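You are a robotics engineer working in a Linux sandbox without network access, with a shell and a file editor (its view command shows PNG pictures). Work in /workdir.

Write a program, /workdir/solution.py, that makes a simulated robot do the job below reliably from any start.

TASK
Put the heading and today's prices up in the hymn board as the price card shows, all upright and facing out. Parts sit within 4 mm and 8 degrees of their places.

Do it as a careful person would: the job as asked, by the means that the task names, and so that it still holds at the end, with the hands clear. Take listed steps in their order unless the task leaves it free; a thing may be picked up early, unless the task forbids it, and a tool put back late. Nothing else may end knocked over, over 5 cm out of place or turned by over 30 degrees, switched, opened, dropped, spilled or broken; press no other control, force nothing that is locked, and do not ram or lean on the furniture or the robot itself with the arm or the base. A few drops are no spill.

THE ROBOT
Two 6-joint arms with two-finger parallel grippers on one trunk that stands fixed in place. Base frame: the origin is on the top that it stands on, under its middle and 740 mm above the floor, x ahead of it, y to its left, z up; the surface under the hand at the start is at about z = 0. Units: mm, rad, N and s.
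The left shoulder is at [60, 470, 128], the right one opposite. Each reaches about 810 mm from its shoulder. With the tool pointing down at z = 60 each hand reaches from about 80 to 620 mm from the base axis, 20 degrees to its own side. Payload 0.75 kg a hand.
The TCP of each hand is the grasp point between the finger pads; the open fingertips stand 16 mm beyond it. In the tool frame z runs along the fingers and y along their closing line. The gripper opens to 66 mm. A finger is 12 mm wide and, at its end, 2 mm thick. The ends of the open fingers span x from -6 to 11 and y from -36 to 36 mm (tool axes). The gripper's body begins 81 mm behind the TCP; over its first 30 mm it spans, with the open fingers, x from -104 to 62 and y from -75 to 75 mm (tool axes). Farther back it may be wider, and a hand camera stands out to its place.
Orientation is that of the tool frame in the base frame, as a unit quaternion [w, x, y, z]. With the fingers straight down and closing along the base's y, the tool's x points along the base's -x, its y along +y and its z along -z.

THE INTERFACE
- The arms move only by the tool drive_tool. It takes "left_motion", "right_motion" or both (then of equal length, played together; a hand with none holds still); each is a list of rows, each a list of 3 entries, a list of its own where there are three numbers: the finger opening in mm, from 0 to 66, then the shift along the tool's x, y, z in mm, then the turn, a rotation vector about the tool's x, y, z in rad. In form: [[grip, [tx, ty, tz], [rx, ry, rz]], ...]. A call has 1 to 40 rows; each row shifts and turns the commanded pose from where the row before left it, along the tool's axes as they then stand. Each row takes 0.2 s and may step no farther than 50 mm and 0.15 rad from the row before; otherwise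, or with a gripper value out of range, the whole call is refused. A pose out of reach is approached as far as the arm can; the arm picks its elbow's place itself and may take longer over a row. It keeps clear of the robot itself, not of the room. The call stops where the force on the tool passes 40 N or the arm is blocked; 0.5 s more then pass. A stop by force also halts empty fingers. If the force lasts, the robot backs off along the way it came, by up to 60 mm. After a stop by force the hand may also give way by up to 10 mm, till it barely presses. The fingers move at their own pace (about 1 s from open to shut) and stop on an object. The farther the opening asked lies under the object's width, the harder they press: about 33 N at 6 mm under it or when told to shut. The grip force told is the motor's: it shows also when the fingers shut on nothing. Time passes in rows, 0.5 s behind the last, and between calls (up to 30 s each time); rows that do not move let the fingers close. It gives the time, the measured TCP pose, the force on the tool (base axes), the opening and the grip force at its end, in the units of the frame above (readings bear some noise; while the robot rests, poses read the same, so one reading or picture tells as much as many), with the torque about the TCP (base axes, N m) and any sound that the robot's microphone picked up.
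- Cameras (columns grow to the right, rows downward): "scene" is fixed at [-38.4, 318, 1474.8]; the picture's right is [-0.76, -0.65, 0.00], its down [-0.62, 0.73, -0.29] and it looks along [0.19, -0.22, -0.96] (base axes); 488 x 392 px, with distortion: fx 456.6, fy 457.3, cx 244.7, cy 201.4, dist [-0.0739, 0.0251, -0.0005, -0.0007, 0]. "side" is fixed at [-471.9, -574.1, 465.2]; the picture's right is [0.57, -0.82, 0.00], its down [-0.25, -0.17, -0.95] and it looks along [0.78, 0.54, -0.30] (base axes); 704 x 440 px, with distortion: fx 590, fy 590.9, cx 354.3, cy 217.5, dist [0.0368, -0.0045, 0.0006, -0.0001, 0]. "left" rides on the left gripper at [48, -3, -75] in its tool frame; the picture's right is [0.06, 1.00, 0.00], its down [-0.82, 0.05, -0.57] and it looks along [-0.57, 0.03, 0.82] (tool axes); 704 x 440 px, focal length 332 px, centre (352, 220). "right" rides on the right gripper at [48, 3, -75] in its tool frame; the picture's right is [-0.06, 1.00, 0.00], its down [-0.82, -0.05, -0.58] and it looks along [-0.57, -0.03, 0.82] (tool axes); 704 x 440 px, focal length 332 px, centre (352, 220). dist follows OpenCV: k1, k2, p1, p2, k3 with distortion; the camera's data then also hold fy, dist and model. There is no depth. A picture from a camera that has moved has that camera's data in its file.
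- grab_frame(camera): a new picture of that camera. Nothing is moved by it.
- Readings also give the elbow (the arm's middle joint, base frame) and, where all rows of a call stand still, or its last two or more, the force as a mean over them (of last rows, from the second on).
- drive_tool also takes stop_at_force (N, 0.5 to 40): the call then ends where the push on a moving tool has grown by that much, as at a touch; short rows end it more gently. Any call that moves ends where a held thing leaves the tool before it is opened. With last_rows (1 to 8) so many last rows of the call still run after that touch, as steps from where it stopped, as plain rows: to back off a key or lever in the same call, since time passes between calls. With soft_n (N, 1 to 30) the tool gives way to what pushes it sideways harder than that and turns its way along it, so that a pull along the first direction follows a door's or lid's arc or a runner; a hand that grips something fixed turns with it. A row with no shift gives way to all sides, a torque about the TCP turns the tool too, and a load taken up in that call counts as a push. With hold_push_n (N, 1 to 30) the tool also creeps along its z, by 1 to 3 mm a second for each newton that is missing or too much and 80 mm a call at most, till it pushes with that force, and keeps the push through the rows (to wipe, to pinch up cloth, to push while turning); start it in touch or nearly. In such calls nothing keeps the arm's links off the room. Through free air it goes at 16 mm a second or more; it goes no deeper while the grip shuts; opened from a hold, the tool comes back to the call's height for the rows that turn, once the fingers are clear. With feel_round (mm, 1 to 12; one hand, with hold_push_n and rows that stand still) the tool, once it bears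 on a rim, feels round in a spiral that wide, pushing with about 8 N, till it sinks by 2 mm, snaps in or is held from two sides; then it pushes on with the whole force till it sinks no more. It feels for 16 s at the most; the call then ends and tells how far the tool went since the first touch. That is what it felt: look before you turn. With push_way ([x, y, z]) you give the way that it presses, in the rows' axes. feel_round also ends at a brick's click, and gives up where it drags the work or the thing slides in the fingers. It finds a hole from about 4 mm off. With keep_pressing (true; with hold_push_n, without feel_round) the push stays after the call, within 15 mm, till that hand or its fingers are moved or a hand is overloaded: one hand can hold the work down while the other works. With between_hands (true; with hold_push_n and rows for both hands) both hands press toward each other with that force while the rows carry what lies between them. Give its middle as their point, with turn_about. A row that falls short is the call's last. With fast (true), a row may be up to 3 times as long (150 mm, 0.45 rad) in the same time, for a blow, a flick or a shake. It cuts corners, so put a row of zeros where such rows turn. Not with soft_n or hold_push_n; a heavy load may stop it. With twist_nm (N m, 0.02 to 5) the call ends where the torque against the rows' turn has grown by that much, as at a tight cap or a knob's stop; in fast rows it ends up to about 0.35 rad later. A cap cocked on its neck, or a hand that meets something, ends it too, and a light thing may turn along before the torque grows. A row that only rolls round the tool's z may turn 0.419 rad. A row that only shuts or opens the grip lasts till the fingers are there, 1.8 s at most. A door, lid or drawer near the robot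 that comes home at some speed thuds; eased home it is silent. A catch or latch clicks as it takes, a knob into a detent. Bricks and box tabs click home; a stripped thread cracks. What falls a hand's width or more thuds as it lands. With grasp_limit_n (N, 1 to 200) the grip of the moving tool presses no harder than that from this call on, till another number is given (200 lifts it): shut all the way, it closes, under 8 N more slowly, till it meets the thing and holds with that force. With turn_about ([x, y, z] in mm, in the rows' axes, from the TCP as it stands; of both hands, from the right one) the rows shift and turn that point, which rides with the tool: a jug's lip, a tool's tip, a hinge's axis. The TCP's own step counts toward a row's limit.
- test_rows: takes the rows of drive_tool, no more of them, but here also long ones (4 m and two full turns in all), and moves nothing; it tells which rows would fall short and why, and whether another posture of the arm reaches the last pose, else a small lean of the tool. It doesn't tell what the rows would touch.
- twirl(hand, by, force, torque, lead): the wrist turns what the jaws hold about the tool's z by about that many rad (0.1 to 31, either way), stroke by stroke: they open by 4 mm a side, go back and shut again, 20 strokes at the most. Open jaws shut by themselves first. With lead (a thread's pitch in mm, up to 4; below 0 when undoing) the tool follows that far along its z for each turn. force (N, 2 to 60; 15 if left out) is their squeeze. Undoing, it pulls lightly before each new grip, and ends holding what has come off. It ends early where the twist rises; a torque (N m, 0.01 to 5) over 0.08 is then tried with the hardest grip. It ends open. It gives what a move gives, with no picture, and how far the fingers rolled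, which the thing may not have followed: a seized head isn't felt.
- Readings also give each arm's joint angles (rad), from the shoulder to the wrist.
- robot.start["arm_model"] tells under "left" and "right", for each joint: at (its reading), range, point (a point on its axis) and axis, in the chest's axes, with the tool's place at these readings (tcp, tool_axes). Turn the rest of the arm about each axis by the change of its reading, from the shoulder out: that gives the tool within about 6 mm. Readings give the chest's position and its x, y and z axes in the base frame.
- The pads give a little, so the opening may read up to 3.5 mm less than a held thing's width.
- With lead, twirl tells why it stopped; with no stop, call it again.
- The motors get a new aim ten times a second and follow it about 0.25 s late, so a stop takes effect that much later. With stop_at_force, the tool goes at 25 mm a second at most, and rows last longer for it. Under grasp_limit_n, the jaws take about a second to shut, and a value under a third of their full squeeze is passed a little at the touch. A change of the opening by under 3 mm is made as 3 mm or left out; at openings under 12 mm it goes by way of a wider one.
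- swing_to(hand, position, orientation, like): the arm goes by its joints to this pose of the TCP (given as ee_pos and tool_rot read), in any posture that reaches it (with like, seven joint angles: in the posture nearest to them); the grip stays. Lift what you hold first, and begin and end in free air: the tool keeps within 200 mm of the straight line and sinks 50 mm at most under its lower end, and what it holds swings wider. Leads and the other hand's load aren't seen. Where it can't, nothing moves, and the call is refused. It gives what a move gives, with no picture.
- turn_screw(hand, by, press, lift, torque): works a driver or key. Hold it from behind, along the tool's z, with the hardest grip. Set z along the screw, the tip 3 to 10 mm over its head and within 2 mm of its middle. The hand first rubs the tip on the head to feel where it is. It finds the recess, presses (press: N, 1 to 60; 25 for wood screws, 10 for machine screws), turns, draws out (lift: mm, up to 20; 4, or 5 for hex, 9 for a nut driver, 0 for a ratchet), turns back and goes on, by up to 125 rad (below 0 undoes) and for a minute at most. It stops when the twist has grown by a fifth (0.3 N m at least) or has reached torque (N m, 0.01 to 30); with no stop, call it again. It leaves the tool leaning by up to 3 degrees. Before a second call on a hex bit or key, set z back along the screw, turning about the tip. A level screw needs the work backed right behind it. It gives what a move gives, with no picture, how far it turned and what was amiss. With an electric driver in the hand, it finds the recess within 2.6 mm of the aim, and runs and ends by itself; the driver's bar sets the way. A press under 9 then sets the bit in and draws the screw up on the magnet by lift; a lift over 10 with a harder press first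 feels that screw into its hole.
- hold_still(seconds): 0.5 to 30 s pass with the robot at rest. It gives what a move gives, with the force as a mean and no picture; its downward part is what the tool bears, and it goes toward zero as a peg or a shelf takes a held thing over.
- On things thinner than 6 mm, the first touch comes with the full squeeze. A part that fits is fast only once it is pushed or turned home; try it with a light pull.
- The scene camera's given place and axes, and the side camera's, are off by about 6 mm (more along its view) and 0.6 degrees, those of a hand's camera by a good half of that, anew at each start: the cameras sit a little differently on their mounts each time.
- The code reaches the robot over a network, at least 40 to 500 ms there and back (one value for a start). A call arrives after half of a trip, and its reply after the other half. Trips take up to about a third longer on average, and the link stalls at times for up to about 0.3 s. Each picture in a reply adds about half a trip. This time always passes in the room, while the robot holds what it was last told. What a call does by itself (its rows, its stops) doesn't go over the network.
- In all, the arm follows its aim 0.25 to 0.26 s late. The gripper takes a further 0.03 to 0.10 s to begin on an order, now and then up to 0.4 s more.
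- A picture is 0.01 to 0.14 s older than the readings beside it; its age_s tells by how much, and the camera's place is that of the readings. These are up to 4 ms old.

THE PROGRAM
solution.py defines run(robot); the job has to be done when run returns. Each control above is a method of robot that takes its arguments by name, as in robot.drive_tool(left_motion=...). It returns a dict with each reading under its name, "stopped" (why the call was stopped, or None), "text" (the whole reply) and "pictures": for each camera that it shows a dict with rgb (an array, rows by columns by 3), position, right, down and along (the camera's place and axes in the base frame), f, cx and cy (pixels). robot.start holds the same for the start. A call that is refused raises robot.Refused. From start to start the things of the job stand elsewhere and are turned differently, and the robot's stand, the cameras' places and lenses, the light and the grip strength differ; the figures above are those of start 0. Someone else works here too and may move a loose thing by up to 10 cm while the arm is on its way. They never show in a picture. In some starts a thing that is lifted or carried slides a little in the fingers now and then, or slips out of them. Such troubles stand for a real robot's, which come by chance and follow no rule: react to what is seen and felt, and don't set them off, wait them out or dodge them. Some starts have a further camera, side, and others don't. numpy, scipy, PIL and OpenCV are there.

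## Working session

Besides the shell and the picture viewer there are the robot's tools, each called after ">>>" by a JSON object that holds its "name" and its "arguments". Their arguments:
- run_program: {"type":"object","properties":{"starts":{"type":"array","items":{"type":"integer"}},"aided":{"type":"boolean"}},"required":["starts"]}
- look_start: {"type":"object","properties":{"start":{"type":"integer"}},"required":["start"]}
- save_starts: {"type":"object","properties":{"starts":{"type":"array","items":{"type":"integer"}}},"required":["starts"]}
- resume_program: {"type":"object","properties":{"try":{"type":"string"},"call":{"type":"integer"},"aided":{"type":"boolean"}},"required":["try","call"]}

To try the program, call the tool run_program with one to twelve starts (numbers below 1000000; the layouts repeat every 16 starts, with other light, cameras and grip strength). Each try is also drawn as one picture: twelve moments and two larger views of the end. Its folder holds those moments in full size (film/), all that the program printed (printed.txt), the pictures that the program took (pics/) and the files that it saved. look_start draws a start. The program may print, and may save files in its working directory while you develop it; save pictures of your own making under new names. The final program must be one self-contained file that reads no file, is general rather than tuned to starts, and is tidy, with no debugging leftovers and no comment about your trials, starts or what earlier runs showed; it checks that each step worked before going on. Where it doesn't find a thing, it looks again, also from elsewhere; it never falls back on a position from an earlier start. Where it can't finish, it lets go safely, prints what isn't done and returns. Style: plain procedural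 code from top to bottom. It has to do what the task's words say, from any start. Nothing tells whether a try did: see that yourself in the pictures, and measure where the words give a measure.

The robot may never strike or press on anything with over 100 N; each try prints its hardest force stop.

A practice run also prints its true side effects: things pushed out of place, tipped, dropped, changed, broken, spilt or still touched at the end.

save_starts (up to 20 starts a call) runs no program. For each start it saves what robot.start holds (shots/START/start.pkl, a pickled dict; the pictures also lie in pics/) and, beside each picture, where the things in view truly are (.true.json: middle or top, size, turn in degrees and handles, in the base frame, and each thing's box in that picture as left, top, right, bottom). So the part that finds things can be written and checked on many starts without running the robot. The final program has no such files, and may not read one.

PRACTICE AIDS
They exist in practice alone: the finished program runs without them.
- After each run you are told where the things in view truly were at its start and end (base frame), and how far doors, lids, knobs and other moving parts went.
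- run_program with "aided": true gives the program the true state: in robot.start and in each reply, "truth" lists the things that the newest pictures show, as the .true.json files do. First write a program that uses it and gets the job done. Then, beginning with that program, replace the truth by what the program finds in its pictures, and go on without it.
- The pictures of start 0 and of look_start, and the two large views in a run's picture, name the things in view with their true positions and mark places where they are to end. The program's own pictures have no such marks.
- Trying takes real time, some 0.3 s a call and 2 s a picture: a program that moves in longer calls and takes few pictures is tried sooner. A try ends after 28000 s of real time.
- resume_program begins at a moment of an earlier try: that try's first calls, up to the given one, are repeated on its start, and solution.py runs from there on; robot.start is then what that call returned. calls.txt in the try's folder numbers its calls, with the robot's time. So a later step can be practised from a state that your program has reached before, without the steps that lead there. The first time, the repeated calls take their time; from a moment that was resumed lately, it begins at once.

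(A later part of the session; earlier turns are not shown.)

```bash
cd /workdir && ls && wc -l src/*.py && cat src/1_base.py src/2_motion.py
```

```text
V.pkl
V2.pkl
an1.py
an2.py
an3.py
ba0.py
blobs.py
card.py
dev.py
dev.txt
e2.py
e3.py
ed.py
fing.py
fitb.py
fitb2.py
kin.py
lib.py
mk.sh
ml.py
mont.py
mv.py
pics
reach.py
rep.py
rep2.py
runs
scene2.pkl
shots
solution.py
src
src_v1
src_v2
src_v3
start0
t_a.py
t_b.py
t_ba.py
t_c.py
t_card.py
t_cov.py
t_f.py
t_g.py
t_g2.py
t_geo.py
t_h.py
t_lens.py
t_m.py
t_p.py
t_park.py
t_r.py
t_rk.py
t_scene.py
t_scene2.py
t_track.py
t_v.py
t_w.py
t_x.py
v
  289 src/1_base.py
  225 src/2_motion.py
  422 src/3_vision.py
   63 src/4_reading.py
  139 src/5_survey.py
  274 src/6_task.py
 1412 total
"""Put the heading and the day's prices up in the hymn board, as the price card shows.

The scene camera tells roughly where the board, the two racks and the card stand. The hand
cameras then fit edge models of these things, and one Kalman filter keeps both their places
and the arms' joint errors. The card's words and digits are matched against the plates' faces,
and each plate is taken by its top edge, carried over and lowered into its slot.

A thing's own frame lies on the table: u to the right as seen from its front, v to its back,
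z up. A plate's frame lies at the middle of its lower edge. Lengths are in mm.
"""
from contextlib import suppress
from types import SimpleNamespace

import cv2
import numpy as np
from scipy.ndimage import map_coordinates, maximum_filter
from scipy.optimize import linear_sum_assignment
from scipy.sparse.csgraph import dijkstra
from scipy.spatial import ConvexHull
from scipy.spatial.transform import Rotation

# Plates, slots and furniture.
PLATE_SIZE = {"tile": (42.0, 64.0), "slat": (120.0, 64.0), "heading": (170.0, 88.0)}
TIP = {"tile": 10.0, "slat": 5.0, "heading": 4.0}
THICKNESS = 6.0
SLOT_DEPTH = 14.3
TREAD_Z = [26.3, 78.3, 130.3, 182.3]
TREAD_FRONT = [-88.85, -38.85, 11.15, 61.15]
SLOT_V = [-75.0, -25.0, 25.0, 75.0]
COLUMNS = [("slat", -72.0), ("tile", 25.0), ("tile", 77.0)]
SLOT_NAMES = [f"the {row} row's {part}" for row in ("bottom", "middle", "top")
              for part in ("slat", "first digit", "second digit")] + ["the heading"]
CARD_LEAN = np.radians(30.0)
CARD_COLUMNS = [(-155.5, -0.5), (16.0, 66.4), (74.8, 125.2)]
CARD_ROWS = [(27.0, 76.6), (87.0, 136.6), (147.0, 196.6)]

# The robot.
JOINTS = [0, 1, 3, 4, 5, 6]
JOINT_ERRORS = [0.001, 0.02, 0.025, 0.04, 0.04, 0.08]
JOINT_DRIFT = [0.002, 0.002, 0.002, 0.004, 0.003, 0.004]
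CAMERA_ERRORS = [0.006, 0.006, 0.006]
WIDE, AJAR = 66.0, 28.0
RETRIES = 3
FINGER_OUTLINE = np.array([[14.7, 18.1, -20.0], [7.7, 1.5, 16.0], [7.7, 0.0, 16.0],
                           [-2.3, 0.0, 16.0], [-17.0, 4.0, -25.0]])


# ---------------------------------------------------------------- poses and solids

def rot(vector):
    return cv2.Rodrigues(np.array(vector, float))[0]


def turn_of(matrix):
    return Rotation.from_matrix(matrix).as_rotvec()


def pose(position=(0, 0, 0), turn=(0, 0, 0)):
    result = np.eye(4)
    result[:3, :3] = rot(turn)
    result[:3, 3] = position
    return result


def pose_from(position, axes):
    result = np.eye(4)
    result[:3, :3] = Rotation.from_matrix(axes).as_matrix()
    result[:3, 3] = position
    return result


def inv(frame):
    result = np.eye(4)
    result[:3, :3] = frame[:3, :3].T
    result[:3, 3] = -frame[:3, :3].T @ frame[:3, 3]
    return result


def apply(frame, points):
    return np.asarray(points, float) @ frame[:3, :3].T + frame[:3, 3]


def difference(start, end):
    """The shift and the turn from one pose to another, in the first one's axes."""
    step = inv(start) @ end
    return np.r_[step[:3, 3], turn_of(step[:3, :3])]


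def between(start, end, step):
    """Poses along the straight line, about step mm apart, without the first."""
    change = difference(start, end)
    count = int(max(np.linalg.norm(change[:3]), 250 * np.linalg.norm(change[3:])) / step) + 1
    return [start @ pose(change[:3] * k / count, change[3:] * k / count) for k in range(1, count + 1)]


def grid(*axes):
    return np.array(np.meshgrid(*axes, indexing="ij"), float).reshape(len(axes), -1).T


def solid(points):
    """The convex hull of points: its face planes, and its edges with the two faces at each."""
    points = np.array(points, float)
    hull = ConvexHull(points)
    planes, face = np.unique(hull.equations.round(5) + 0.0, axis=0, return_inverse=True)
    face = face.ravel()
    edges = [[*np.delete(corners, k), face[i], face[other]]
             for i, corners in enumerate(hull.simplices)
             for k, other in enumerate(hull.neighbors[i]) if face[i] < face[other]]
    return SimpleNamespace(points=points, planes=planes, edges=np.array(edges))


def moved(body, frame):
    return SimpleNamespace(points=apply(frame, body.points), planes=body.planes @ inv(frame), edges=body.edges)


def first_hit(bodies, origin, rays):
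    """For each ray, the multiple of it at which it first enters one of the solids."""
    nearest = np.full(len(rays), np.inf)
    for body in bodies:
        rate = rays @ body.planes[:, :3].T + 1e-12
        reach = -(body.planes @ np.r_[origin, 1]) / rate
        enter = np.where(rate < 0, reach, 0).max(1)
        leave = np.where(rate > 0, reach, np.inf).min(1)
        nearest = np.minimum(nearest, np.where(enter < leave, enter, np.inf))
    return nearest


def plate_solid(kind):
    width, height = PLATE_SIZE[kind]
    if kind == "heading":
        half = [(width / 2, 0), (width / 2, 52.8), (0, height)]
    else:
        radius = 11.0
        half = [(width / 2, 0)] + [(width / 2 - radius * (1 - np.cos(a)), height - radius * (1 - np.sin(a)))
                                   for a in np.linspace(0, np.pi / 2, 5)]
    return solid(np.unique([(s * u, t * THICKNESS / 2, z) for u, z in half for s in (-1, 1) for t in (-1, 1)], axis=0))


PLATES = {kind: plate_solid(kind) for kind in PLATE_SIZE}


# ---------------------------------------------------------------- models of the things

def new_slot(kind, u, v, floor, filled):
    """A slot. Its writing is that of its plate's face; what the card shows for it is wanted."""
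    return SimpleNamespace(kind=kind, frame=pose([u, v, floor]), filled=filled, writing=None, wanted=None, done=False)


def line(start, end, dark_side, signed=True, weight=1.0):
    """A straight edge. An unsigned one may be darker on either side."""
    return np.r_[start, end, dark_side, signed, weight].astype(float)


def rim_lines(slot):
    """The outline of a slot's dark lining, just under its bevel."""
    u, v, z = PLATE_SIZE[slot.kind][0] / 2 + 0.75, 3.6, SLOT_DEPTH - 1
    lines = []
    for s in (-1, 1):
        lines.append(line(*apply(slot.frame, [[-u, s * v, z], [u, s * v, z]]), [0, -s, 0]))
        lines.append(line(*apply(slot.frame, [[s * u, -2.4, z], [s * u, 2.4, z]]), [-s, 0, 0], weight=2.0))
    return lines


def new_thing(name, index, slots, solids, lines):
    return SimpleNamespace(name=name, index=np.arange(index, index + 3), slots=slots, solids=solids, lines=lines,
                           behind=None, scene_place=None, confirmed=False)


def board_model(index):
    slots = [new_slot(kind, u, v, z - SLOT_DEPTH, False)
             for row, v, z in zip(3 * [COLUMNS] + [[("heading", 0.0)]], SLOT_V, TREAD_Z) for kind, u in row]
    inner, outer, back = 145.0, 156.8, 88.8
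    solids, lines = [], [rim for slot in slots for rim in rim_lines(slot)]
    for front, rear, z in zip(TREAD_FRONT, TREAD_FRONT[1:] + [back], TREAD_Z):
        solids.append(solid(grid([-inner, inner], [front + 0.5, back - 0.5], [0, z - 1.6])))
        lines.append(line([-inner, front, z], [inner, front, z], [0, 1, 1], False, 0.6))
        lines += [line([s * inner, front + 2, z], [s * inner, rear - 2, z], [s, 0, 0], False, 0.6) for s in (-1, 1)]
    lines.append(line([-inner, back, TREAD_Z[3]], [inner, back, TREAD_Z[3]], [0, -1, -1], False, 0.6))
    cheek = [(-92, 0), (-92, 35.8), (78, 221.5), (93, 207.3), (93, 0)]
    for s in (-1, 1):
        solids.append(solid([(s * u, v, z) for u in (inner + 0.5, outer - 0.5) for v, z in cheek]))
        lines += [line([s * u, -89, 40.3], [s * u, 76.6, 221.1], [-s, 0, 0], False, 0.3) for u in (inner, outer)]
    return new_thing("hymn board", index, slots, solids, lines)


def rack_model(name, index, size, slots):
    base = solid(grid([-size[0] / 2, size[0] / 2], [-size[1] / 2, size[1] / 2], [0, 16.4]))
    corners = np.array([[-1, -1], [1, -1], [1, 1], [-1, 1], [-1, -1]]) * size / 2
    lines = [line([*a, 18], [*b, 18], [*(a + b), 0], False, 0.05) for a, b in zip(corners, corners[1:])]
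    return new_thing(name, index, [new_slot(kind, u, v, 6.0, True) for kind, u, v in slots], [base], lines)


def on_card(u, s):
    """The point of the card's face that lies s up its slope."""
    return np.stack(np.broadcast_arrays(u, np.sin(CARD_LEAN) * s, np.cos(CARD_LEAN) * s), -1)


def card_model(index):
    lines = []
    for left, right in CARD_COLUMNS:
        for low, high in CARD_ROWS:
            lines += [line(on_card(left + 6, s), on_card(right - 6, s), on_card(0, way), weight=0.05)
                      for s, way in ((low, 1), (high, -1))]
            lines += [line(on_card(u, low + 6), on_card(u, high - 6), [way, 0, 0], weight=0.05)
                      for u, way in ((left, 1), (right, -1))]
    body = solid([(u, v, z) for u in (-210, 210) for v, z in ((2, 0), (195, 0), (155, 265))])
    return new_thing("price card", index, [], [body], lines)


def plates_in(thing, but=None):
    return [moved(PLATES[slot.kind], slot.frame) for slot in thing.slots if slot.filled and slot is not but]


def thing_pose(thing, state):
    x, y, yaw = state[thing.index]
    return pose([x, y, 0], [0, 0, yaw])


# ---------------------------------------------------------------- kinematics

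def new_arm(start, hand):
    model, chest = start["arm_model"][hand], np.array(start["chest position"])
    axes = np.array(model["axis"])[JOINTS]
    arm = SimpleNamespace(
        hand=hand, side=1 if hand == "left" else -1,
        zero=np.array(model["at"])[JOINTS], axes=axes / np.linalg.norm(axes, axis=1)[:, None],
        points=np.array(model["point"])[JOINTS] + chest, limits=np.array(model["range"])[JOINTS],
        tool=pose_from(model["tcp"] + chest, np.array(model["tool_axes"]).T),
        grip=WIDE, way=np.zeros(6), bias=np.zeros((3, 6)), held=None, in_hand=None, seen=set(),
        state=np.zeros(21), covariance=np.diag(np.r_[JOINT_ERRORS, CAMERA_ERRORS, np.ones(12)] ** 2))
    take_readings(arm, start)
    arm.command = arm.read.copy()
    arm.lens = arm.eye = inv(arm.read) @ camera_pose(start["pictures"][hand])
    return arm


def take_readings(arm, reply):
    w, x, y, z = reply[arm.hand + "_tool_rot"]
    arm.read = pose(reply[arm.hand + "_ee_pos"], Rotation.from_quat([x, y, z, w]).as_rotvec())
    arm.joints = inverse(arm, arm.read, np.array(reply[arm.hand + "_joint angles"])[JOINTS])[0]
    arm.opening = reply[arm.hand + "_opening"]


def links(arm, joints):
    """The tool's pose, and the axis and a point of each joint."""
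    turn, shift = np.eye(3), np.zeros(3)
    axes, points = np.empty((6, 3)), np.empty((6, 3))
    for k, angle in enumerate(joints - arm.zero):
        axes[k], points[k] = turn @ arm.axes[k], turn @ arm.points[k] + shift
        turn = turn @ rot(arm.axes[k] * angle)
        shift = points[k] - turn @ arm.points[k]
    frame = np.eye(4)
    frame[:3, :3], frame[:3, 3] = turn, shift
    return frame @ arm.tool, axes, points


def forward(arm, joints):
    return links(arm, joints)[0]


def inverse(arm, target, seed=None):
    """Joint angles for a pose of the tool, and whether they reach it well within their range."""
    if seed is None:
        wrist = apply(target, [0, 0, -200]) - arm.points[0]
        bearing, facing = np.arctan2(wrist[1], wrist[0]), np.arctan2(target[1, 0], target[0, 0])
        seed = [-arm.side * bearing, 0, 1.5, 0, 1.6, arm.side * ((facing - bearing) % (2 * np.pi) - np.pi)]
    joints = np.array(seed, float)
    for _ in range(30):
        tool, axes, points = links(arm, joints)
        error = np.r_[target[:3, 3] - tool[:3, 3], 200 * turn_of(target[:3, :3] @ tool[:3, :3].T)]
        if np.abs(error).max() < 0.01:
            low, high = arm.limits.T
            return joints, bool((joints > low + 0.15).all() and (joints < high - 0.1).all() and joints[4] > 0.25)
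        rates = np.c_[np.cross(axes, tool[:3, 3] - points), 200 * axes].T
        step = np.linalg.solve(rates.T @ rates + 10 * np.eye(6), rates.T @ error)
        joints += step * min(1, 0.4 / np.abs(step).max())
    return joints, False


def tool_pose(arm):
    """Where the tool truly is, as far as the pictures have shown the joints' errors."""
    return forward(arm, arm.joints + arm.state[:6])


def joints_for(arm, target, seed=None):
    """The joint readings at which the tool truly has this pose."""
    error = arm.state[:6]
    joints, reached = inverse(arm, target, None if seed is None else seed + error)
    return joints - error, reached


# ---------------------------------------------------------------- moving an arm

class Trouble(Exception):
    """A step didn't work."""


class NoWay(Trouble):
    """An arm can't get to where it is wanted."""


class Astray(Trouble):
    """A plate has left the fingers and isn't known to stand in its slot."""


def lag(arm, joints, way):
    """How far each joint's command has to lie beyond the joint to bring it there in that way."""
    reach = np.linalg.norm(forward(arm, joints)[:2, 3] - arm.points[0, :2]) - 380
    load = np.array([0, -13.2 - 0.062 * reach, -10.5, 0, -1.5, 0])
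    friction = np.array([5.4, 10.1 + 0.013 * reach, 7.5, 2.7, 2.5, 5.5])
    return (load + way * friction) / 1000 + arm.bias[way.astype(int), np.arange(6)]


def joint_distance(change):
    """About how far a change of the joints moves the hand."""
    return np.linalg.norm(change * [500, 500, 450, 250, 250, 250], axis=-1)


def note_motion(job, reply):
    """Take over a move's readings, also of the resting arm, which creeps. The joints' errors drift with the way gone."""
    for arm in job.arms:
        before = arm.joints
        take_readings(arm, reply)
        way = np.linalg.norm(arm.joints - before)
        arm.covariance[range(6), range(6)] += min(0.0006, way) ** 2 + np.square(JOINT_DRIFT) * way


def swing(job, arm, joints):
    """Go to nearby joint angles by an absolute command, as the sum of the rows drifts."""
    joints = joints + lag(arm, joints, arm.way)
    arm.command = forward(arm, joints)
    x, y, z, w = Rotation.from_matrix(arm.command[:3, :3]).as_quat().tolist()
    note_motion(job, job.robot.swing_to(hand=arm.hand, position=arm.command[:3, 3].tolist(), orientation=[w, x, y, z],
                                        like=np.insert(joints, 2, 0).tolist()))


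def send(job, arm, commands):
    """Play commanded poses as rows."""
    for first in range(0, len(commands), 40):
        rows = []
        for command in commands[first:first + 40]:
            step = difference(arm.command, command)
            rows.append([float(arm.grip), step[:3].tolist(), step[3:].tolist()])
            arm.command = command
        reply = job.robot.drive_tool(**{arm.hand + "_motion": rows})
        note_motion(job, reply)
        if reply["stopped"]:
            arm.way = np.zeros(6)
            swing(job, arm, arm.joints)
        if arm.held and arm.opening < 1.5:
            arm.held = None
            raise Astray("it slipped out of the fingers")
        if reply["stopped"]:
            raise Trouble(f"the {arm.hand} arm was stopped: {reply['stopped']}")


def drive(job, arm, path, free=True):
    """Follow a path of joint angles, making up for friction. In free air, learn from what is left."""
    commands, last = [arm.command], arm.joints
    for joints in path:
        moving = np.abs(joints - last) > 0.0007
        arm.way = np.where(moving, np.sign(joints - last), arm.way)
        last = np.where(moving, joints, last)
        commands += between(commands[-1], forward(arm, last + lag(arm, last, arm.way)), 36)
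    send(job, arm, commands[1:] + commands[-1:])
    if free:
        arm.bias[arm.way.astype(int), np.arange(6)] += 0.6 * np.clip(last - arm.joints, -0.005, 0.005)
        arm.bias = np.clip(arm.bias, -0.02, 0.02)


def glide(job, arm, targets, step=10, free=True):
    """Take the tool along straight lines through these poses."""
    path, poses = [arm.joints], [tool_pose(arm)] + targets
    for start, end in zip(poses, poses[1:]):
        for target in between(start, end, step):
            joints, reached = joints_for(arm, target, path[-1])
            if not reached:
                raise Trouble(f"the {arm.hand} arm can't reach")
            path.append(joints)
    drive(job, arm, path[1:], free)


def set_grip(job, arm, opening):
    arm.grip = opening
    send(job, arm, [arm.command])
    if abs(arm.opening - opening) > 3:
        send(job, arm, [arm.command] * 2)


# ---------------------------------------------------------------- keeping clear

def box_points(xs, ys, zs):
    """Points on the faces of a box, 12 mm apart at the most."""
    points = grid(*[np.linspace(low, high, int(np.ceil((high - low) / 12)) + 1) for low, high in (xs, ys, zs)])
    return points[((points == points.min(0)) | (points == points.max(0))).any(1)]


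HAND_BODY = [box_points((-24, 24), (-75, 75), (-90, -78)), box_points((45, 66), (-10, 10), (-87, -65)),
             box_points((-104, -55), (-22, 22), (-133, -97)), box_points((-36, 36), (-36, 36), (-240, -100))[::3]]
FINGER_BODY = np.array([(x, y, z) for back, front, outer, z in ((-2, 8, 2, 16), (-6, 10, 7, 4), (-11, 13, 13, -8),
                                                                (-17, 15, 18, -20), (-22, 22, 22, -32), (-28, 28, 25, -45),
                                                                (-28, 28, 25, -60))
                        for x in (back, (back + front) / 2, front) for y in (0, outer / 2, outer)])
HAND_BOX = solid(np.r_[grid([-115, 75], [-85, 85], [-250, -70]), grid([-25, 25], [-55, 55], [25])])


def other_arm(job, arm):
    return job.arms[arm is job.arms[0]]


def hand_parts(opening):
    finger = FINGER_BODY + [0, opening / 2, 0]
    return HAND_BODY + [finger, finger * [1, -1, 1]]


def hand_points(opening, held=None, in_hand=None):
    """Points on the hand, and on the plate that it holds."""
    points = np.concatenate(hand_parts(opening))
    if held:
        width, height = PLATE_SIZE[held]
        plate = box_points((-width / 2, width / 2), (-THICKNESS / 2, THICKNESS / 2), (0, min(height, 64)))
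        points = np.r_[points, apply(in_hand, plate)]
    return points


def obstacles(job, arm, but=None):
    """The face planes of all that stands about, and where each solid's planes begin.

    What the arm's own camera hasn't seen yet counts as larger.
    """
    other = other_arm(job, arm)
    planes = [body.planes for body in job.fixed] + [moved(HAND_BOX, tool_pose(other)).planes]
    for thing in job.things:
        if thing.scene_place is not None:
            doubt = [0, 0, 0, 0 if thing.name in arm.seen else 10]
            planes += [moved(body, thing_pose(thing, arm.state)).planes - doubt
                       for body in thing.solids + plates_in(thing, but)]
    return np.concatenate(planes), np.cumsum([0] + [len(each) for each in planes[:-1]])


def clearance(room, points, tool):
    planes, firsts = room
    planes = (planes @ tool).astype(np.float32)
    return np.maximum.reduceat(planes[:, :3] @ points.T.astype(np.float32) + planes[:, 3:], firsts).min()


def carried_points(arm):
    return hand_points(max(arm.grip, arm.opening), arm.held, arm.in_hand)


def waypoints(job, arm, joints):
    """Joint angles that lead away from a pose: upward, to the board's front and towards the shoulder."""
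    tool = forward(arm, joints)
    front = -thing_pose(job.board, arm.state)[:3, 1]
    inward = (arm.points[0] - tool[:3, 3]) * [1, 1, 0]
    inward /= np.linalg.norm(inward)
    shifts = [aside + [0, 0, up] for up in (0, 15, 35, 60, 100, 150, 210)
              for aside in (0 * front, 50 * front, 110 * front, 70 * inward, 140 * inward)]
    found = [inverse(arm, pose(shift) @ tool, joints) for shift in shifts[1:]]
    raised = [joints - [0, angle, 0, 0, 0, 0] for angle in (0.1, 0.25, 0.5)]
    return [each for each, reached in found if reached] + raised + [np.r_[joints[0], -0.2, 1.1, 0, 1.7, joints[5]]]


def route(job, arm, target, margin):
    """The shortest clear way to a pose over some waypoints, as joint angles at its corners, or None."""
    goal, reached = joints_for(arm, target)
    if not reached:
        return None
    room, points = obstacles(job, arm), carried_points(arm)
    ends = [(end[:3, 3], margin + 2 - clearance(room, points, end)) for end in (tool_pose(arm), target)]

    def spare_room(joints):
        tool = forward(arm, joints + arm.state[:6])
        slack = max(0, *(max(0, lack) * (1 - np.linalg.norm(tool[:3, 3] - end) / 150) for end, lack in ends))
        return clearance(room, points, tool) - margin + slack

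    def is_clear(a, b):
        gone, length = 0, joint_distance(b - a)
        while gone < length:
            spare = spare_room(a + (b - a) * gone / length)
            if spare < 0:
                return False
            gone += max(10, 0.8 * spare)
        return True

    nodes = [each for end in (arm.joints, goal) for each in waypoints(job, arm, end) if spare_room(each) > 0]
    nodes = np.array([arm.joints, goal] + nodes)
    cost, checked = joint_distance(nodes[:, None] - nodes) + 25, set()
    for _ in range(400):
        before = dijkstra(cost, indices=1, return_predecessors=True)[1]
        if before[0] < 0:
            break
        way = [0]
        while way[-1] != 1:
            way.append(before[way[-1]])
        for a, b in zip(way, way[1:]):
            if (a, b) not in checked and not is_clear(nodes[a], nodes[b]):
                cost[a, b] = cost[b, a] = np.inf
                break
            checked.add((a, b))
        else:
            return nodes[way]
    return None


def travel(job, arm, target, margins=(25, 14, 7)):
    """Go to a pose through free air, with the first of these margins that leaves a way."""
    for margin in margins:
        way = route(job, arm, target, margin)
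        if way is not None:
            drive(job, arm, [joints for a, b in zip(way, way[1:])
                             for joints in np.linspace(a, b, int(joint_distance(b - a) / 30) + 2)[1:]], False)
            return swing(job, arm, way[-1])
    raise NoWay(f"the {arm.hand} arm has no clear way")
```

```bash
cd /workdir && cat src/3_vision.py
```

```text
# ---------------------------------------------------------------- pictures and edges

def camera_pose(picture):
    return pose_from(picture["position"], np.c_[picture["right"], picture["down"], picture["along"]])


def project(picture, camera, points):
    """Pixels of points, with NaN for those behind the camera."""
    local = apply(inv(camera), points)
    flat = local[..., :2] / np.where(local[..., 2:] > 10, local[..., 2:], np.nan)
    if "dist" in picture:
        k1, k2, p1, p2, k3 = picture["dist"]
        x, y = flat[..., 0], flat[..., 1]
        r2 = x * x + y * y
        radial = 1 + r2 * (k1 + r2 * (k2 + r2 * k3))
        flat = np.stack([x * radial + 2 * p1 * x * y + p2 * (r2 + 2 * x * x),
                         y * radial + p1 * (r2 + 2 * y * y) + 2 * p2 * x * y], -1)
    return flat * [picture["f"], picture.get("fy", picture["f"])] + [picture["cx"] - 0.5, picture["cy"] - 0.5]


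def rays_through(picture, camera, pixels):
    flat = (pixels - [picture["cx"] - 0.5, picture["cy"] - 0.5]) / picture["f"]
    return np.c_[flat, np.ones(len(flat))] @ camera[:3, :3].T


def sample(image, pixels, outside=0.0):
    pixels = np.nan_to_num(pixels, nan=-9.0)
    return map_coordinates(image, [pixels[..., 1], pixels[..., 0]], order=1, cval=outside)


def blur(image, sigma):
    return cv2.GaussianBlur(np.asarray(image, np.float32), (0, 0), sigma)


def finger_corners(opening):
    return [(FINGER_OUTLINE + [0, opening / 2, 0]) * [1, s, 1] for s in (-1, 1)]


def free_area(arm, picture):
    """1 where a hand camera's picture isn't covered by the fingers."""
    height, width = picture["rgb"].shape[:2]
    covered = np.zeros((height, width), np.uint8)
    for border, corners in zip((0, width), finger_corners(arm.opening)):
        outer, heel, top, low, inner = project(picture, arm.eye, corners)
        shoulder = heel + (outer - heel) * 35 / (outer - heel)[1]
        foot = low + (inner - low) * (height - low[1]) / (inner - low)[1]
        outline = [top, heel, shoulder, (border, shoulder[1]), (border, height), foot, low]
        cv2.fillPoly(covered, [np.int32(outline)], 1)
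    return 1.0 - cv2.dilate(covered, np.ones((11, 11)))


def new_shot(arm, picture):
    """A hand camera's picture, with its red part brought to an even brightness."""
    red = picture["rgb"][..., 0].astype(float)
    red = blur(220 * (red / max(60, np.percentile(red, 92))) ** 1.5, 0.7)
    return SimpleNamespace(picture=picture, red=red, free=free_area(arm, picture), joints=arm.joints.copy())


def take_shot(job, arm):
    return new_shot(arm, job.robot.grab_frame(camera=arm.hand)["pictures"][arm.hand])


def masked(shot, camera, points):
    """The shot without what lies within these points' outline."""
    pixels = project(shot.picture, camera, points)
    outline = cv2.convexHull(np.int32(np.rint(pixels[np.isfinite(pixels[:, 0])])))
    return SimpleNamespace(**{**vars(shot), "free": cv2.fillConvexPoly(shot.free.copy(), outline, 0)})


def silhouette(body, eye, weight):
    """The edges of a dark solid that form its outline as seen from a point."""
    facing = body.planes @ np.r_[eye, 1] > 0
    middle = body.points.mean(0)
    return [line(body.points[a], body.points[b], middle - body.points[a], True, weight)
            for a, b, one, other in body.edges if facing[one] != facing[other]]


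def edge_points(picture, camera, lines):
    """Points along the lines, with their pixels and the normals towards the dark side."""
    lines = np.array(lines)
    along = lines[:, 3:6] - lines[:, :3]
    length = np.linalg.norm(along, axis=1)
    counts = np.where(length < 4.5, 1, np.maximum(3, length // 3.5)).astype(int)
    which = np.repeat(np.arange(len(lines)), counts)
    part = np.concatenate([(np.arange(count) + 0.5) / count for count in counts])
    points = lines[which, :3] + along[which] * part[:, None]
    pixels = project(picture, camera, points)
    tangent = project(picture, camera, points + 1e-3 * along[which]) - pixels
    normals = tangent[:, ::-1] * [-1, 1] / (np.linalg.norm(tangent, axis=1)[:, None] + 1e-12)
    darker = project(picture, camera, points + 1e-3 * lines[which, 6:9]) - pixels
    normals *= np.sign((darker * normals).sum(1))[:, None]
    return SimpleNamespace(points=points, pixels=pixels, normals=normals,
                           signed=lines[which, 9] > 0, weight=lines[which, 10])


def only(edges, keep):
    return SimpleNamespace(**{name: values[keep] for name, values in vars(edges).items()})


def visible_edges(shot, camera, lines, light, dark):
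    """The edge points that show in a shot: not hidden, and with no dark solid beside them."""
    edges = edge_points(shot.picture, camera, lines)
    eye = camera[:3, 3]
    beside = [edges.pixels + reach * edges.normals for reach in (-4, 4)]
    edges = only(edges, (sample(shot.free, beside[0]) > 0.9) & (sample(shot.free, beside[1]) > 0.9))
    rays = edges.points - eye
    keep = first_hit(light + dark, eye, rays) > 1 - 0.3 / np.linalg.norm(rays, axis=1)
    for reach in (2.5, 6):
        rays = rays_through(shot.picture, camera, edges.pixels - reach * edges.normals)
        keep &= first_hit(dark, eye, rays) >= first_hit(light, eye, rays)
    return only(edges, keep)


def edge_offsets(image, edges, reach):
    """How far along its normal each edge point's edge lies in the image, and whether one was found."""
    steps = np.arange(-reach - 1, reach + 1.01, 0.5)
    profile = sample(image, edges.pixels[:, None] + edges.normals[:, None] * steps[:, None], np.nan)
    fall = profile[:, :-2] - profile[:, 2:]
    fall = np.nan_to_num(np.where(edges.signed[:, None], fall, np.abs(fall)))
    peaks = fall * (fall == maximum_filter(fall, (1, 3)))
    best = (peaks * np.exp(-0.6 * (steps[1:-1] / reach) ** 2))[:, 1:-1].argmax(1) + 1
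    rows = np.arange(len(best))
    before, peak, after = fall[rows, best - 1], fall[rows, best], fall[rows, best + 1]
    offsets = steps[1:-1][best] + 0.25 * np.clip((after - before) / (2 * peak - before - after + 1e-6), -1, 1)
    least = np.where(edges.signed, np.clip(0.15 * np.nan_to_num(profile).max(1), 2, 5), 3)
    return offsets, peaks[rows, best] > least


def edge_rates(picture, camera, edges):
    """How the edge points move along their normals as the camera shifts and turns."""
    local = apply(inv(camera), edges.points)
    slope = picture["f"] * np.c_[edges.normals, -(edges.normals * local[:, :2]).sum(1) / local[:, 2]] / local[:, 2:]
    return np.c_[-slope, np.cross(slope, local)]


def fit_edges(shot, camera_at, edges_at, covariance, change, reaches):
    """Fit a state's change, whose prior has this covariance, to the edges in a shot."""
    prior = np.linalg.inv(covariance)
    for reach in reaches:
        camera = camera_at(change)
        edges = edges_at(camera)
        offsets, found = edge_offsets(shot.red, edges, reach)
        found &= edges.signed | (reach < 6)
        if found.sum() < 6:
            return SimpleNamespace(change=change, covariance=covariance, share=0.0, count=0, surprise=0.0)
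        motion = np.array([difference(camera, camera_at(change + 1e-4 * unit)) for unit in np.eye(len(change))]).T / 1e-4
        rates = edge_rates(shot.picture, camera, edges) @ motion
        step = np.zeros(len(change))
        for _ in range(6):
            miss = offsets - rates @ step
            weight = found * edges.weight / (1 + (miss / max(0.7, reach / 4)) ** 2) / max(1, reach / 3) ** 2
            information = prior + rates.T @ (rates * weight[:, None])
            step = np.linalg.solve(information, rates.T @ (weight * offsets) - prior @ change)
        change = change + step
    good = found & (np.abs(offsets - rates @ step) < 1.5)
    lit = np.clip(sample(shot.red, edges.pixels - 2.5 * edges.normals) / 50, 0.4, 1)
    return SimpleNamespace(change=change, covariance=np.linalg.inv(information), count=good.sum(),
                           share=edges.weight @ good / (edges.weight @ np.maximum(edges.signed * lit, good) + 1e-6),
                           surprise=np.sqrt(change @ prior @ change))


def darkening(image, sigma):
    """The image's slope towards the dark, as two pictures."""
    smooth = blur(np.log(image + 20), sigma)
    return [-cv2.Sobel(smooth, cv2.CV_32F, *order) * sigma / 3 for order in ((1, 0), (0, 1))]


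def edge_match(slopes, pixels, normals):
    """How well each of several sets of pixels lies on edges with these normals."""
    height, width = slopes[0].shape
    inside = (pixels > 0).all(-1) & (pixels < [width - 1, height - 1]).all(-1)
    columns, rows = np.moveaxis(np.where(inside[..., None], pixels + 0.5, 0).astype(int), -1, 0)
    fall = slopes[0][rows, columns] * normals[:, 0] + slopes[1][rows, columns] * normals[:, 1]
    return (np.clip(fall, -0.1, 0.5) * inside).sum(-1)


def calibrate_camera(arm, shots):
    """Find how a hand's camera sits on its mount from the open fingers' outline."""
    picture = shots[0].picture
    shot = SimpleNamespace(picture=picture, red=np.mean([each.red for each in shots], 0))
    lines = []
    for s, (outer, heel, top, low, inner) in zip((-1, 1), finger_corners(arm.opening)):
        lines += [line(heel + 0.1 * (outer - heel), heel + 0.7 * (outer - heel), [-1, 0, -1]),
                  line(top + 0.15 * (low - top), top + 0.85 * (low - top), [0, s, 0], weight=2.0),
                  line(low + 0.1 * (inner - low), low + 0.9 * (inner - low), [0, s, 0])]
    edges = edge_points(picture, arm.lens, lines)
    shifts = grid(np.arange(-9, 9, 0.5), np.arange(-9, 9, 0.5), np.arange(-16, 16, 1.0))
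    match = edge_match(darkening(shot.red, 1.5), project(picture, arm.lens, edges.points - shifts[:, None]), edges.normals)
    fit = fit_edges(shot, lambda shift: pose(shift) @ arm.lens, lambda camera: edge_points(picture, camera, lines),
                    25 * np.eye(3), shifts[match.argmax()], (4, 3, 2))
    if fit.share > 0.7:
        arm.eye = pose(fit.change) @ arm.lens
    return fit.share > 0.7


# ---------------------------------------------------------------- following things with a hand's camera

def eye_pose(arm, state):
    """The camera on the tool. The fingers' outline leaves a small turn about the fingertips open."""
    return pose([0, 0, 12], state[6:9]) @ pose([0, 0, -12]) @ arm.eye


def camera_in(thing, arm, shot, state):
    tool = forward(arm, shot.joints + state[:6])
    return inv(thing_pose(thing, state)) @ tool @ eye_pose(arm, state)


def thing_edges(thing, arm, shot, camera):
    dark = plates_in(thing)
    weight = 0.1 if thing.name == "hymn board" else 0.6
    lines = list(thing.lines) + [each for body in dark for each in silhouette(body, camera[:3, 3], weight)]
    if thing.behind:
        shift = inv(thing_pose(thing, arm.state)) @ thing_pose(thing.behind, arm.state)
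        dark += [moved(body, shift) for body in thing.behind.solids]
    if arm.held:
        dark.append(moved(PLATES[arm.held], camera @ inv(arm.eye) @ arm.in_hand))
    return visible_edges(shot, camera, lines, thing.solids, dark)


def likely_cameras(thing, arm, shot, camera, span):
    """Camera poses that bring the thing's edges onto the picture's, for it lying up to span mm off."""
    edges = thing_edges(thing, arm, shot, camera)
    edges = only(edges, np.flatnonzero(edges.signed)[::max(1, edges.signed.sum() // 200)])
    if len(edges.points) < 10:
        return []
    middle = edges.points.mean(0)
    steps = np.arange(-span, span, np.linalg.norm(middle - camera[:3, 3]) / 110)
    shifts = grid(steps, steps, [0])
    yaws = np.radians(np.arange(-12, 12.1, 2))
    slopes = [slope * shot.free for slope in darkening(shot.red, 2.0)]
    turns = [pose(middle, [0, 0, yaw]) @ pose(-middle) for yaw in yaws]
    match = np.array([edge_match(slopes, project(shot.picture, camera, apply(turn, edges.points) + shifts[:, None]),
                                 edges.normals) for turn in turns])
    cube = match.reshape(len(yaws), len(steps), len(steps))
    peaks = np.flatnonzero(cube == maximum_filter(cube, 5))
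    best = peaks[np.argsort(-match.ravel()[peaks])[:6]]
    return [inv(pose(shifts[k % len(shifts)]) @ turns[k // len(shifts)]) @ camera for k in best]


def track(thing, arm, shot, span=0):
    """Update the filter from a shot of a thing; with a span, search that far for it first."""
    index = np.r_[:9, thing.index]
    covariance = arm.covariance[np.ix_(index, index)]

    def camera_at(change):
        state = arm.state.copy()
        state[index] += change
        return camera_in(thing, arm, shot, state)

    def fit_from(change, reaches):
        return fit_edges(shot, camera_at, lambda camera: thing_edges(thing, arm, shot, camera), covariance, change, reaches)

    fits = [fit_from(np.zeros(12), (12, 8, 5, 3, 2))]
    if span:
        camera = camera_at(np.zeros(12))
        motion = np.array([difference(camera, camera_at(1e-4 * unit)) for unit in np.eye(12)]).T / 1e-4
        gain = covariance @ motion.T @ np.linalg.inv(motion @ covariance @ motion.T + np.diag([0.01] * 3 + [1e-7] * 3))
        fits += [fit_from(gain @ difference(camera, other), (18, 13, 9, 5, 3, 2))
                 for other in likely_cameras(thing, arm, shot, camera, span)]
    fits = [fit for fit in fits if fit.share > 0.7 and fit.count > 25 and fit.surprise < 6 + fit.count / 200]
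    if not fits:
        return False
    fit = max(fits, key=lambda fit: fit.count * fit.share ** 3)
    spread = arm.covariance[:, index] @ np.linalg.inv(covariance)
    arm.state += spread @ fit.change
    arm.covariance += spread @ (fit.covariance - covariance) @ spread.T
    arm.seen.add(thing.name)
    thing.confirmed = True
    return True


def find_plate(lines, shot, camera, expected, hidden_by):
    """The pose of a plate with this writing that lies near the expected pose, in the same plane, or None."""
    def edges_at(seen_from):
        return visible_edges(shot, seen_from, lines, [moved(body, seen_from @ inv(camera)) for body in hidden_by], [])

    def plate_at(change):
        return expected @ pose(middle + change[:3], change[3:]) @ pose(-middle)

    edges = edge_points(shot.picture, inv(expected) @ camera, lines[::1 + len(lines) // 150])
    middle = edges.points.mean(0)
    slopes = [slope * shot.free for slope in darkening(shot.red, 1.2)]
    steps, turns = np.arange(-24, 24.1, 1.5), np.radians(np.arange(-21, 21.1, 3))
    shifts = grid(steps, [0], steps)
    match = np.array([edge_match(slopes, project(shot.picture, inv(expected) @ camera,
                                                 (edges.points - middle) @ rot([0, turn, 0]).T + middle + shifts[:, None]),
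                                 edges.normals) for turn in turns])
    cube = match.reshape(len(turns), len(steps), len(steps))
    peaks = np.flatnonzero(cube == maximum_filter(cube, 3))
    starts = [np.r_[shifts[k % len(shifts)], 0, turns[k // len(shifts)], 0] for k in peaks[np.argsort(-match.ravel()[peaks])[:4]]]
    fits = [fit_edges(shot, lambda change: inv(plate_at(change)) @ camera, edges_at,
                      np.diag([10, 0.1, 10, 0.002, 0.1, 0.002]) ** 2, start, (3, 2, 2)) for start in [np.zeros(6)] + starts]
    fit = max(fits, key=lambda fit: fit.count * fit.share ** 2)
    return plate_at(fit.change) if fit.share > 0.7 and fit.count > 12 else None


# ---------------------------------------------------------------- finding things with the scene camera

def ring(half_u, half_v, z, centre_v=0):
    return np.r_[grid([-half_u, half_u], np.linspace(-half_v, half_v, 14) + centre_v, [z]),
                 grid(np.linspace(-half_u, half_u, 14), [centre_v - half_v, centre_v + half_v], [z])]


def scene_pattern(thing):
    """Triples of a feature's name, points that have it and points that lack it."""
    if thing.name == "price card":
        margin = np.r_[grid([-195, -180, 180, 195], np.arange(20, 290, 30)), grid(np.arange(-160, 161, 40), [292])]
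        panel = np.r_[grid([-160, 160], np.arange(27, 210, 30)), grid(np.arange(-140, 141, 35), [21, 82, 142, 202])]
        around = np.r_[grid([-225, 225], np.arange(20, 290, 30)), grid(np.arange(-200, 201, 40), [-20])]
        return [("white", on_card(*margin.T), on_card(*np.r_[panel, around].T))]
    marks, gaps = [], []
    for slot in thing.slots:
        half = PLATE_SIZE[slot.kind][0] / 2 - 5
        across = np.linspace(-half, half, int(half / 8) + 2)
        marks.append(apply(slot.frame, grid(across, [0], [32, 56] if slot.filled else [SLOT_DEPTH])))
        gaps.append(apply(slot.frame, grid(across, [-11, 11, 20, 30], [SLOT_DEPTH])))
    marks, gaps = np.concatenate(marks), np.concatenate(gaps)
    if thing.name == "hymn board":
        treads = np.concatenate([grid(np.linspace(-138, 138, 12), [v + 4, v + 28], [z])
                                 for v, z in zip(TREAD_FRONT, TREAD_Z)])
        return [("dark", marks, gaps), ("brown", treads, ring(170, 105, 0))]
    half_u, half_v = thing.solids[0].points.max(0)[:2]
    return [("dark", marks, np.r_[gaps, ring(half_u, half_v, 18), ring(half_u + 15, half_v + 15, 0)])]


def scene_features(job, picture):
    """Pictures of how dark, brown and white the scene is beside the table, with the arms left out."""
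    camera = camera_pose(picture)
    rgb = blur(picture["rgb"], 0.7) + 1
    table = project(picture, camera, grid(np.arange(50, 600, 20), np.arange(-450, 451, 20), [0]))
    colours = np.array([sample(rgb[..., k], table) for k in range(3)]).T
    rgb /= np.median(colours[colours[:, 0] >= np.percentile(colours[:, 0], 60)], 0)
    features = {"dark": np.clip(1.6 * (0.8 - rgb[..., 0]), 0, 1),
                "brown": np.clip((0.96 - rgb[..., 1] / rgb[..., 0]) / 0.12, 0, 1) * (rgb[..., 0] > 0.3),
                "white": np.clip((rgb[..., 2] / rgb[..., 0] - 1.1) / 0.4, 0, 1) * np.clip(5 * rgb[..., 0] - 3, 0, 1)}
    covered = np.zeros(rgb.shape[:2], np.uint8)
    for arm in job.arms:
        tool, _, points = links(arm, arm.joints)
        chain = np.r_[points, [apply(tool, [0, 0, -60])]]
        for a, b in zip(chain, chain[1:]):
            ends = np.int32(project(picture, camera, [a, b]))
            cv2.line(covered, tuple(ends[0]), tuple(ends[1]), 1, int(90 * picture["f"] / np.linalg.norm(a - camera[:3, 3])))
    return {name: np.where(covered, np.nan, image).astype(np.float32) for name, image in features.items()}


def scan(thing, picture, features, middle, xs, ys, yaws):
    """The best match of a thing's pattern over a grid of places, and that place."""
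    camera = camera_pose(picture)
    pitch, margin = xs[1] - xs[0], int(300 / (xs[1] - xs[0]))
    plane = grid(*[values[0] + pitch * np.arange(-margin, len(values) + margin) for values in (xs, ys)])
    eye = apply(inv(pose([*middle[:2], 0], [0, 0, middle[2]])), camera[:3, 3])
    layers, scores = {}, np.zeros((len(yaws), len(xs), len(ys)), np.float32)
    for name, marks, gaps in scene_pattern(thing):
        gaps = gaps[first_hit(plates_in(thing) + thing.solids[4:], eye, gaps - eye) > 0.999]
        for points, sign in ((marks, 1), (gaps, -1)):
            for z in set(points[:, 2]):
                if (name, z) not in layers:
                    seen = sample(features[name], project(picture, camera, np.c_[plane, np.full(len(plane), z)]), np.nan)
                    layers[name, z] = np.nan_to_num(seen, nan=0.2).reshape(len(xs) + 2 * margin, -1)
            for score, yaw in zip(scores, yaws):
                cells = np.rint(apply(pose(turn=[0, 0, yaw]), points)[:, :2] / pitch).astype(int) + margin
                total = sum(layers[name, z][i:i + len(xs), j:j + len(ys)] for (i, j), z in zip(cells, points[:, 2]))
                score += total * (sign / len(points))
    k, i, j = np.unravel_index(scores.argmax(), scores.shape)
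    return scores.max() / len(scene_pattern(thing)), np.array([xs[i], ys[j], yaws[k]])


def scan_near(thing, picture, features, place, shift, pitch, turn, step):
    near = np.arange(-shift, shift + 0.1, pitch)
    return scan(thing, picture, features, place, place[0] + near, place[1] + near,
                place[2] + np.radians(np.arange(-turn, turn + 0.1, step)))


def find_in_scene(thing, picture, features, anywhere):
    """A thing's place in the scene picture: anywhere, or else a nearby one that beats its old place. Or None."""
    if anywhere:
        side = {"slat rack": 1, "number rack": -1}.get(thing.name, 0)
        xs, ys = np.arange(40, 720, 5.0), np.arange(-600 if side < 1 else -50, 600 if side > -1 else 50, 5.0)
        _, place = scan(thing, picture, features, [300, 300 * side, -np.pi / 2], xs, ys, np.radians(np.arange(-150, -29, 4)))
        least = 0.2
    else:
        _, place = scan_near(thing, picture, features, thing.scene_place, 120, 5, 32, 4)
        least = max(0.15, scan_near(thing, picture, features, thing.scene_place, 7.5, 2.5, 3, 1.5)[0]) + 0.15
    score, place = scan_near(thing, picture, features, place, 15, 2.5, 6, 1)
    return place if score > least else None


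def look_round(job, afresh=False):
    """Put what the scene camera shows at a new place into the filters, and tell which things those are.

    Afresh, it searches the whole table for what no hand camera has confirmed.
    """
    picture = job.robot.grab_frame(camera="scene")["pictures"]["scene"]
    features, news = scene_features(job, picture), []
    for thing in job.things:
        place = find_in_scene(thing, picture, features, afresh and not thing.confirmed)
        if place is None:
            continue
        thing.scene_place, thing.confirmed = place, False
        news.append(thing.name)
        for arm in job.arms:
            arm.seen.discard(thing.name)
            arm.state[thing.index] = place
            arm.covariance[thing.index, :] = arm.covariance[:, thing.index] = 0
            arm.covariance[thing.index, thing.index] = [18.0 ** 2, 18.0 ** 2, 0.05 ** 2]
    return news


def new_job(robot):
    job = SimpleNamespace(robot=robot, arms=[new_arm(robot.start, "left"), new_arm(robot.start, "right")], failures=0)
    job.board = board_model(9)
    job.slats = rack_model("slat rack", 12, (200, 230), [("slat", 0, v) for v in (-100, -50, 0, 50)] + [("heading", 0, 100)])
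    job.tiles = rack_model("number rack", 15, (190, 160), [("tile", u, v) for v in (-60, 0, 60) for u in (-60, 0, 60)])
    job.slats.behind = job.tiles.behind = job.board
    job.card = card_model(18)
    job.things = [job.board, job.slats, job.tiles, job.card]
    job.fixed = [solid(grid([-900, 900], [-900, 900], [-100, 0])), solid(grid([-52, 52], [-52, 52], [0, 65])),
                 solid(np.r_[grid([-40, 40], [-36, 36], [65, 100]), grid([-240, -175], [-30, 30], [700])])]
    job.fixed += [solid(grid([-20, 140], arm.points[0, 1] + [-80, 80], [0, 20])) for arm in job.arms]
    job.fixed += [solid(grid([10, 110], arm.points[0, 1] + [-50, 50], [0, 160])) for arm in job.arms]
    return job
```

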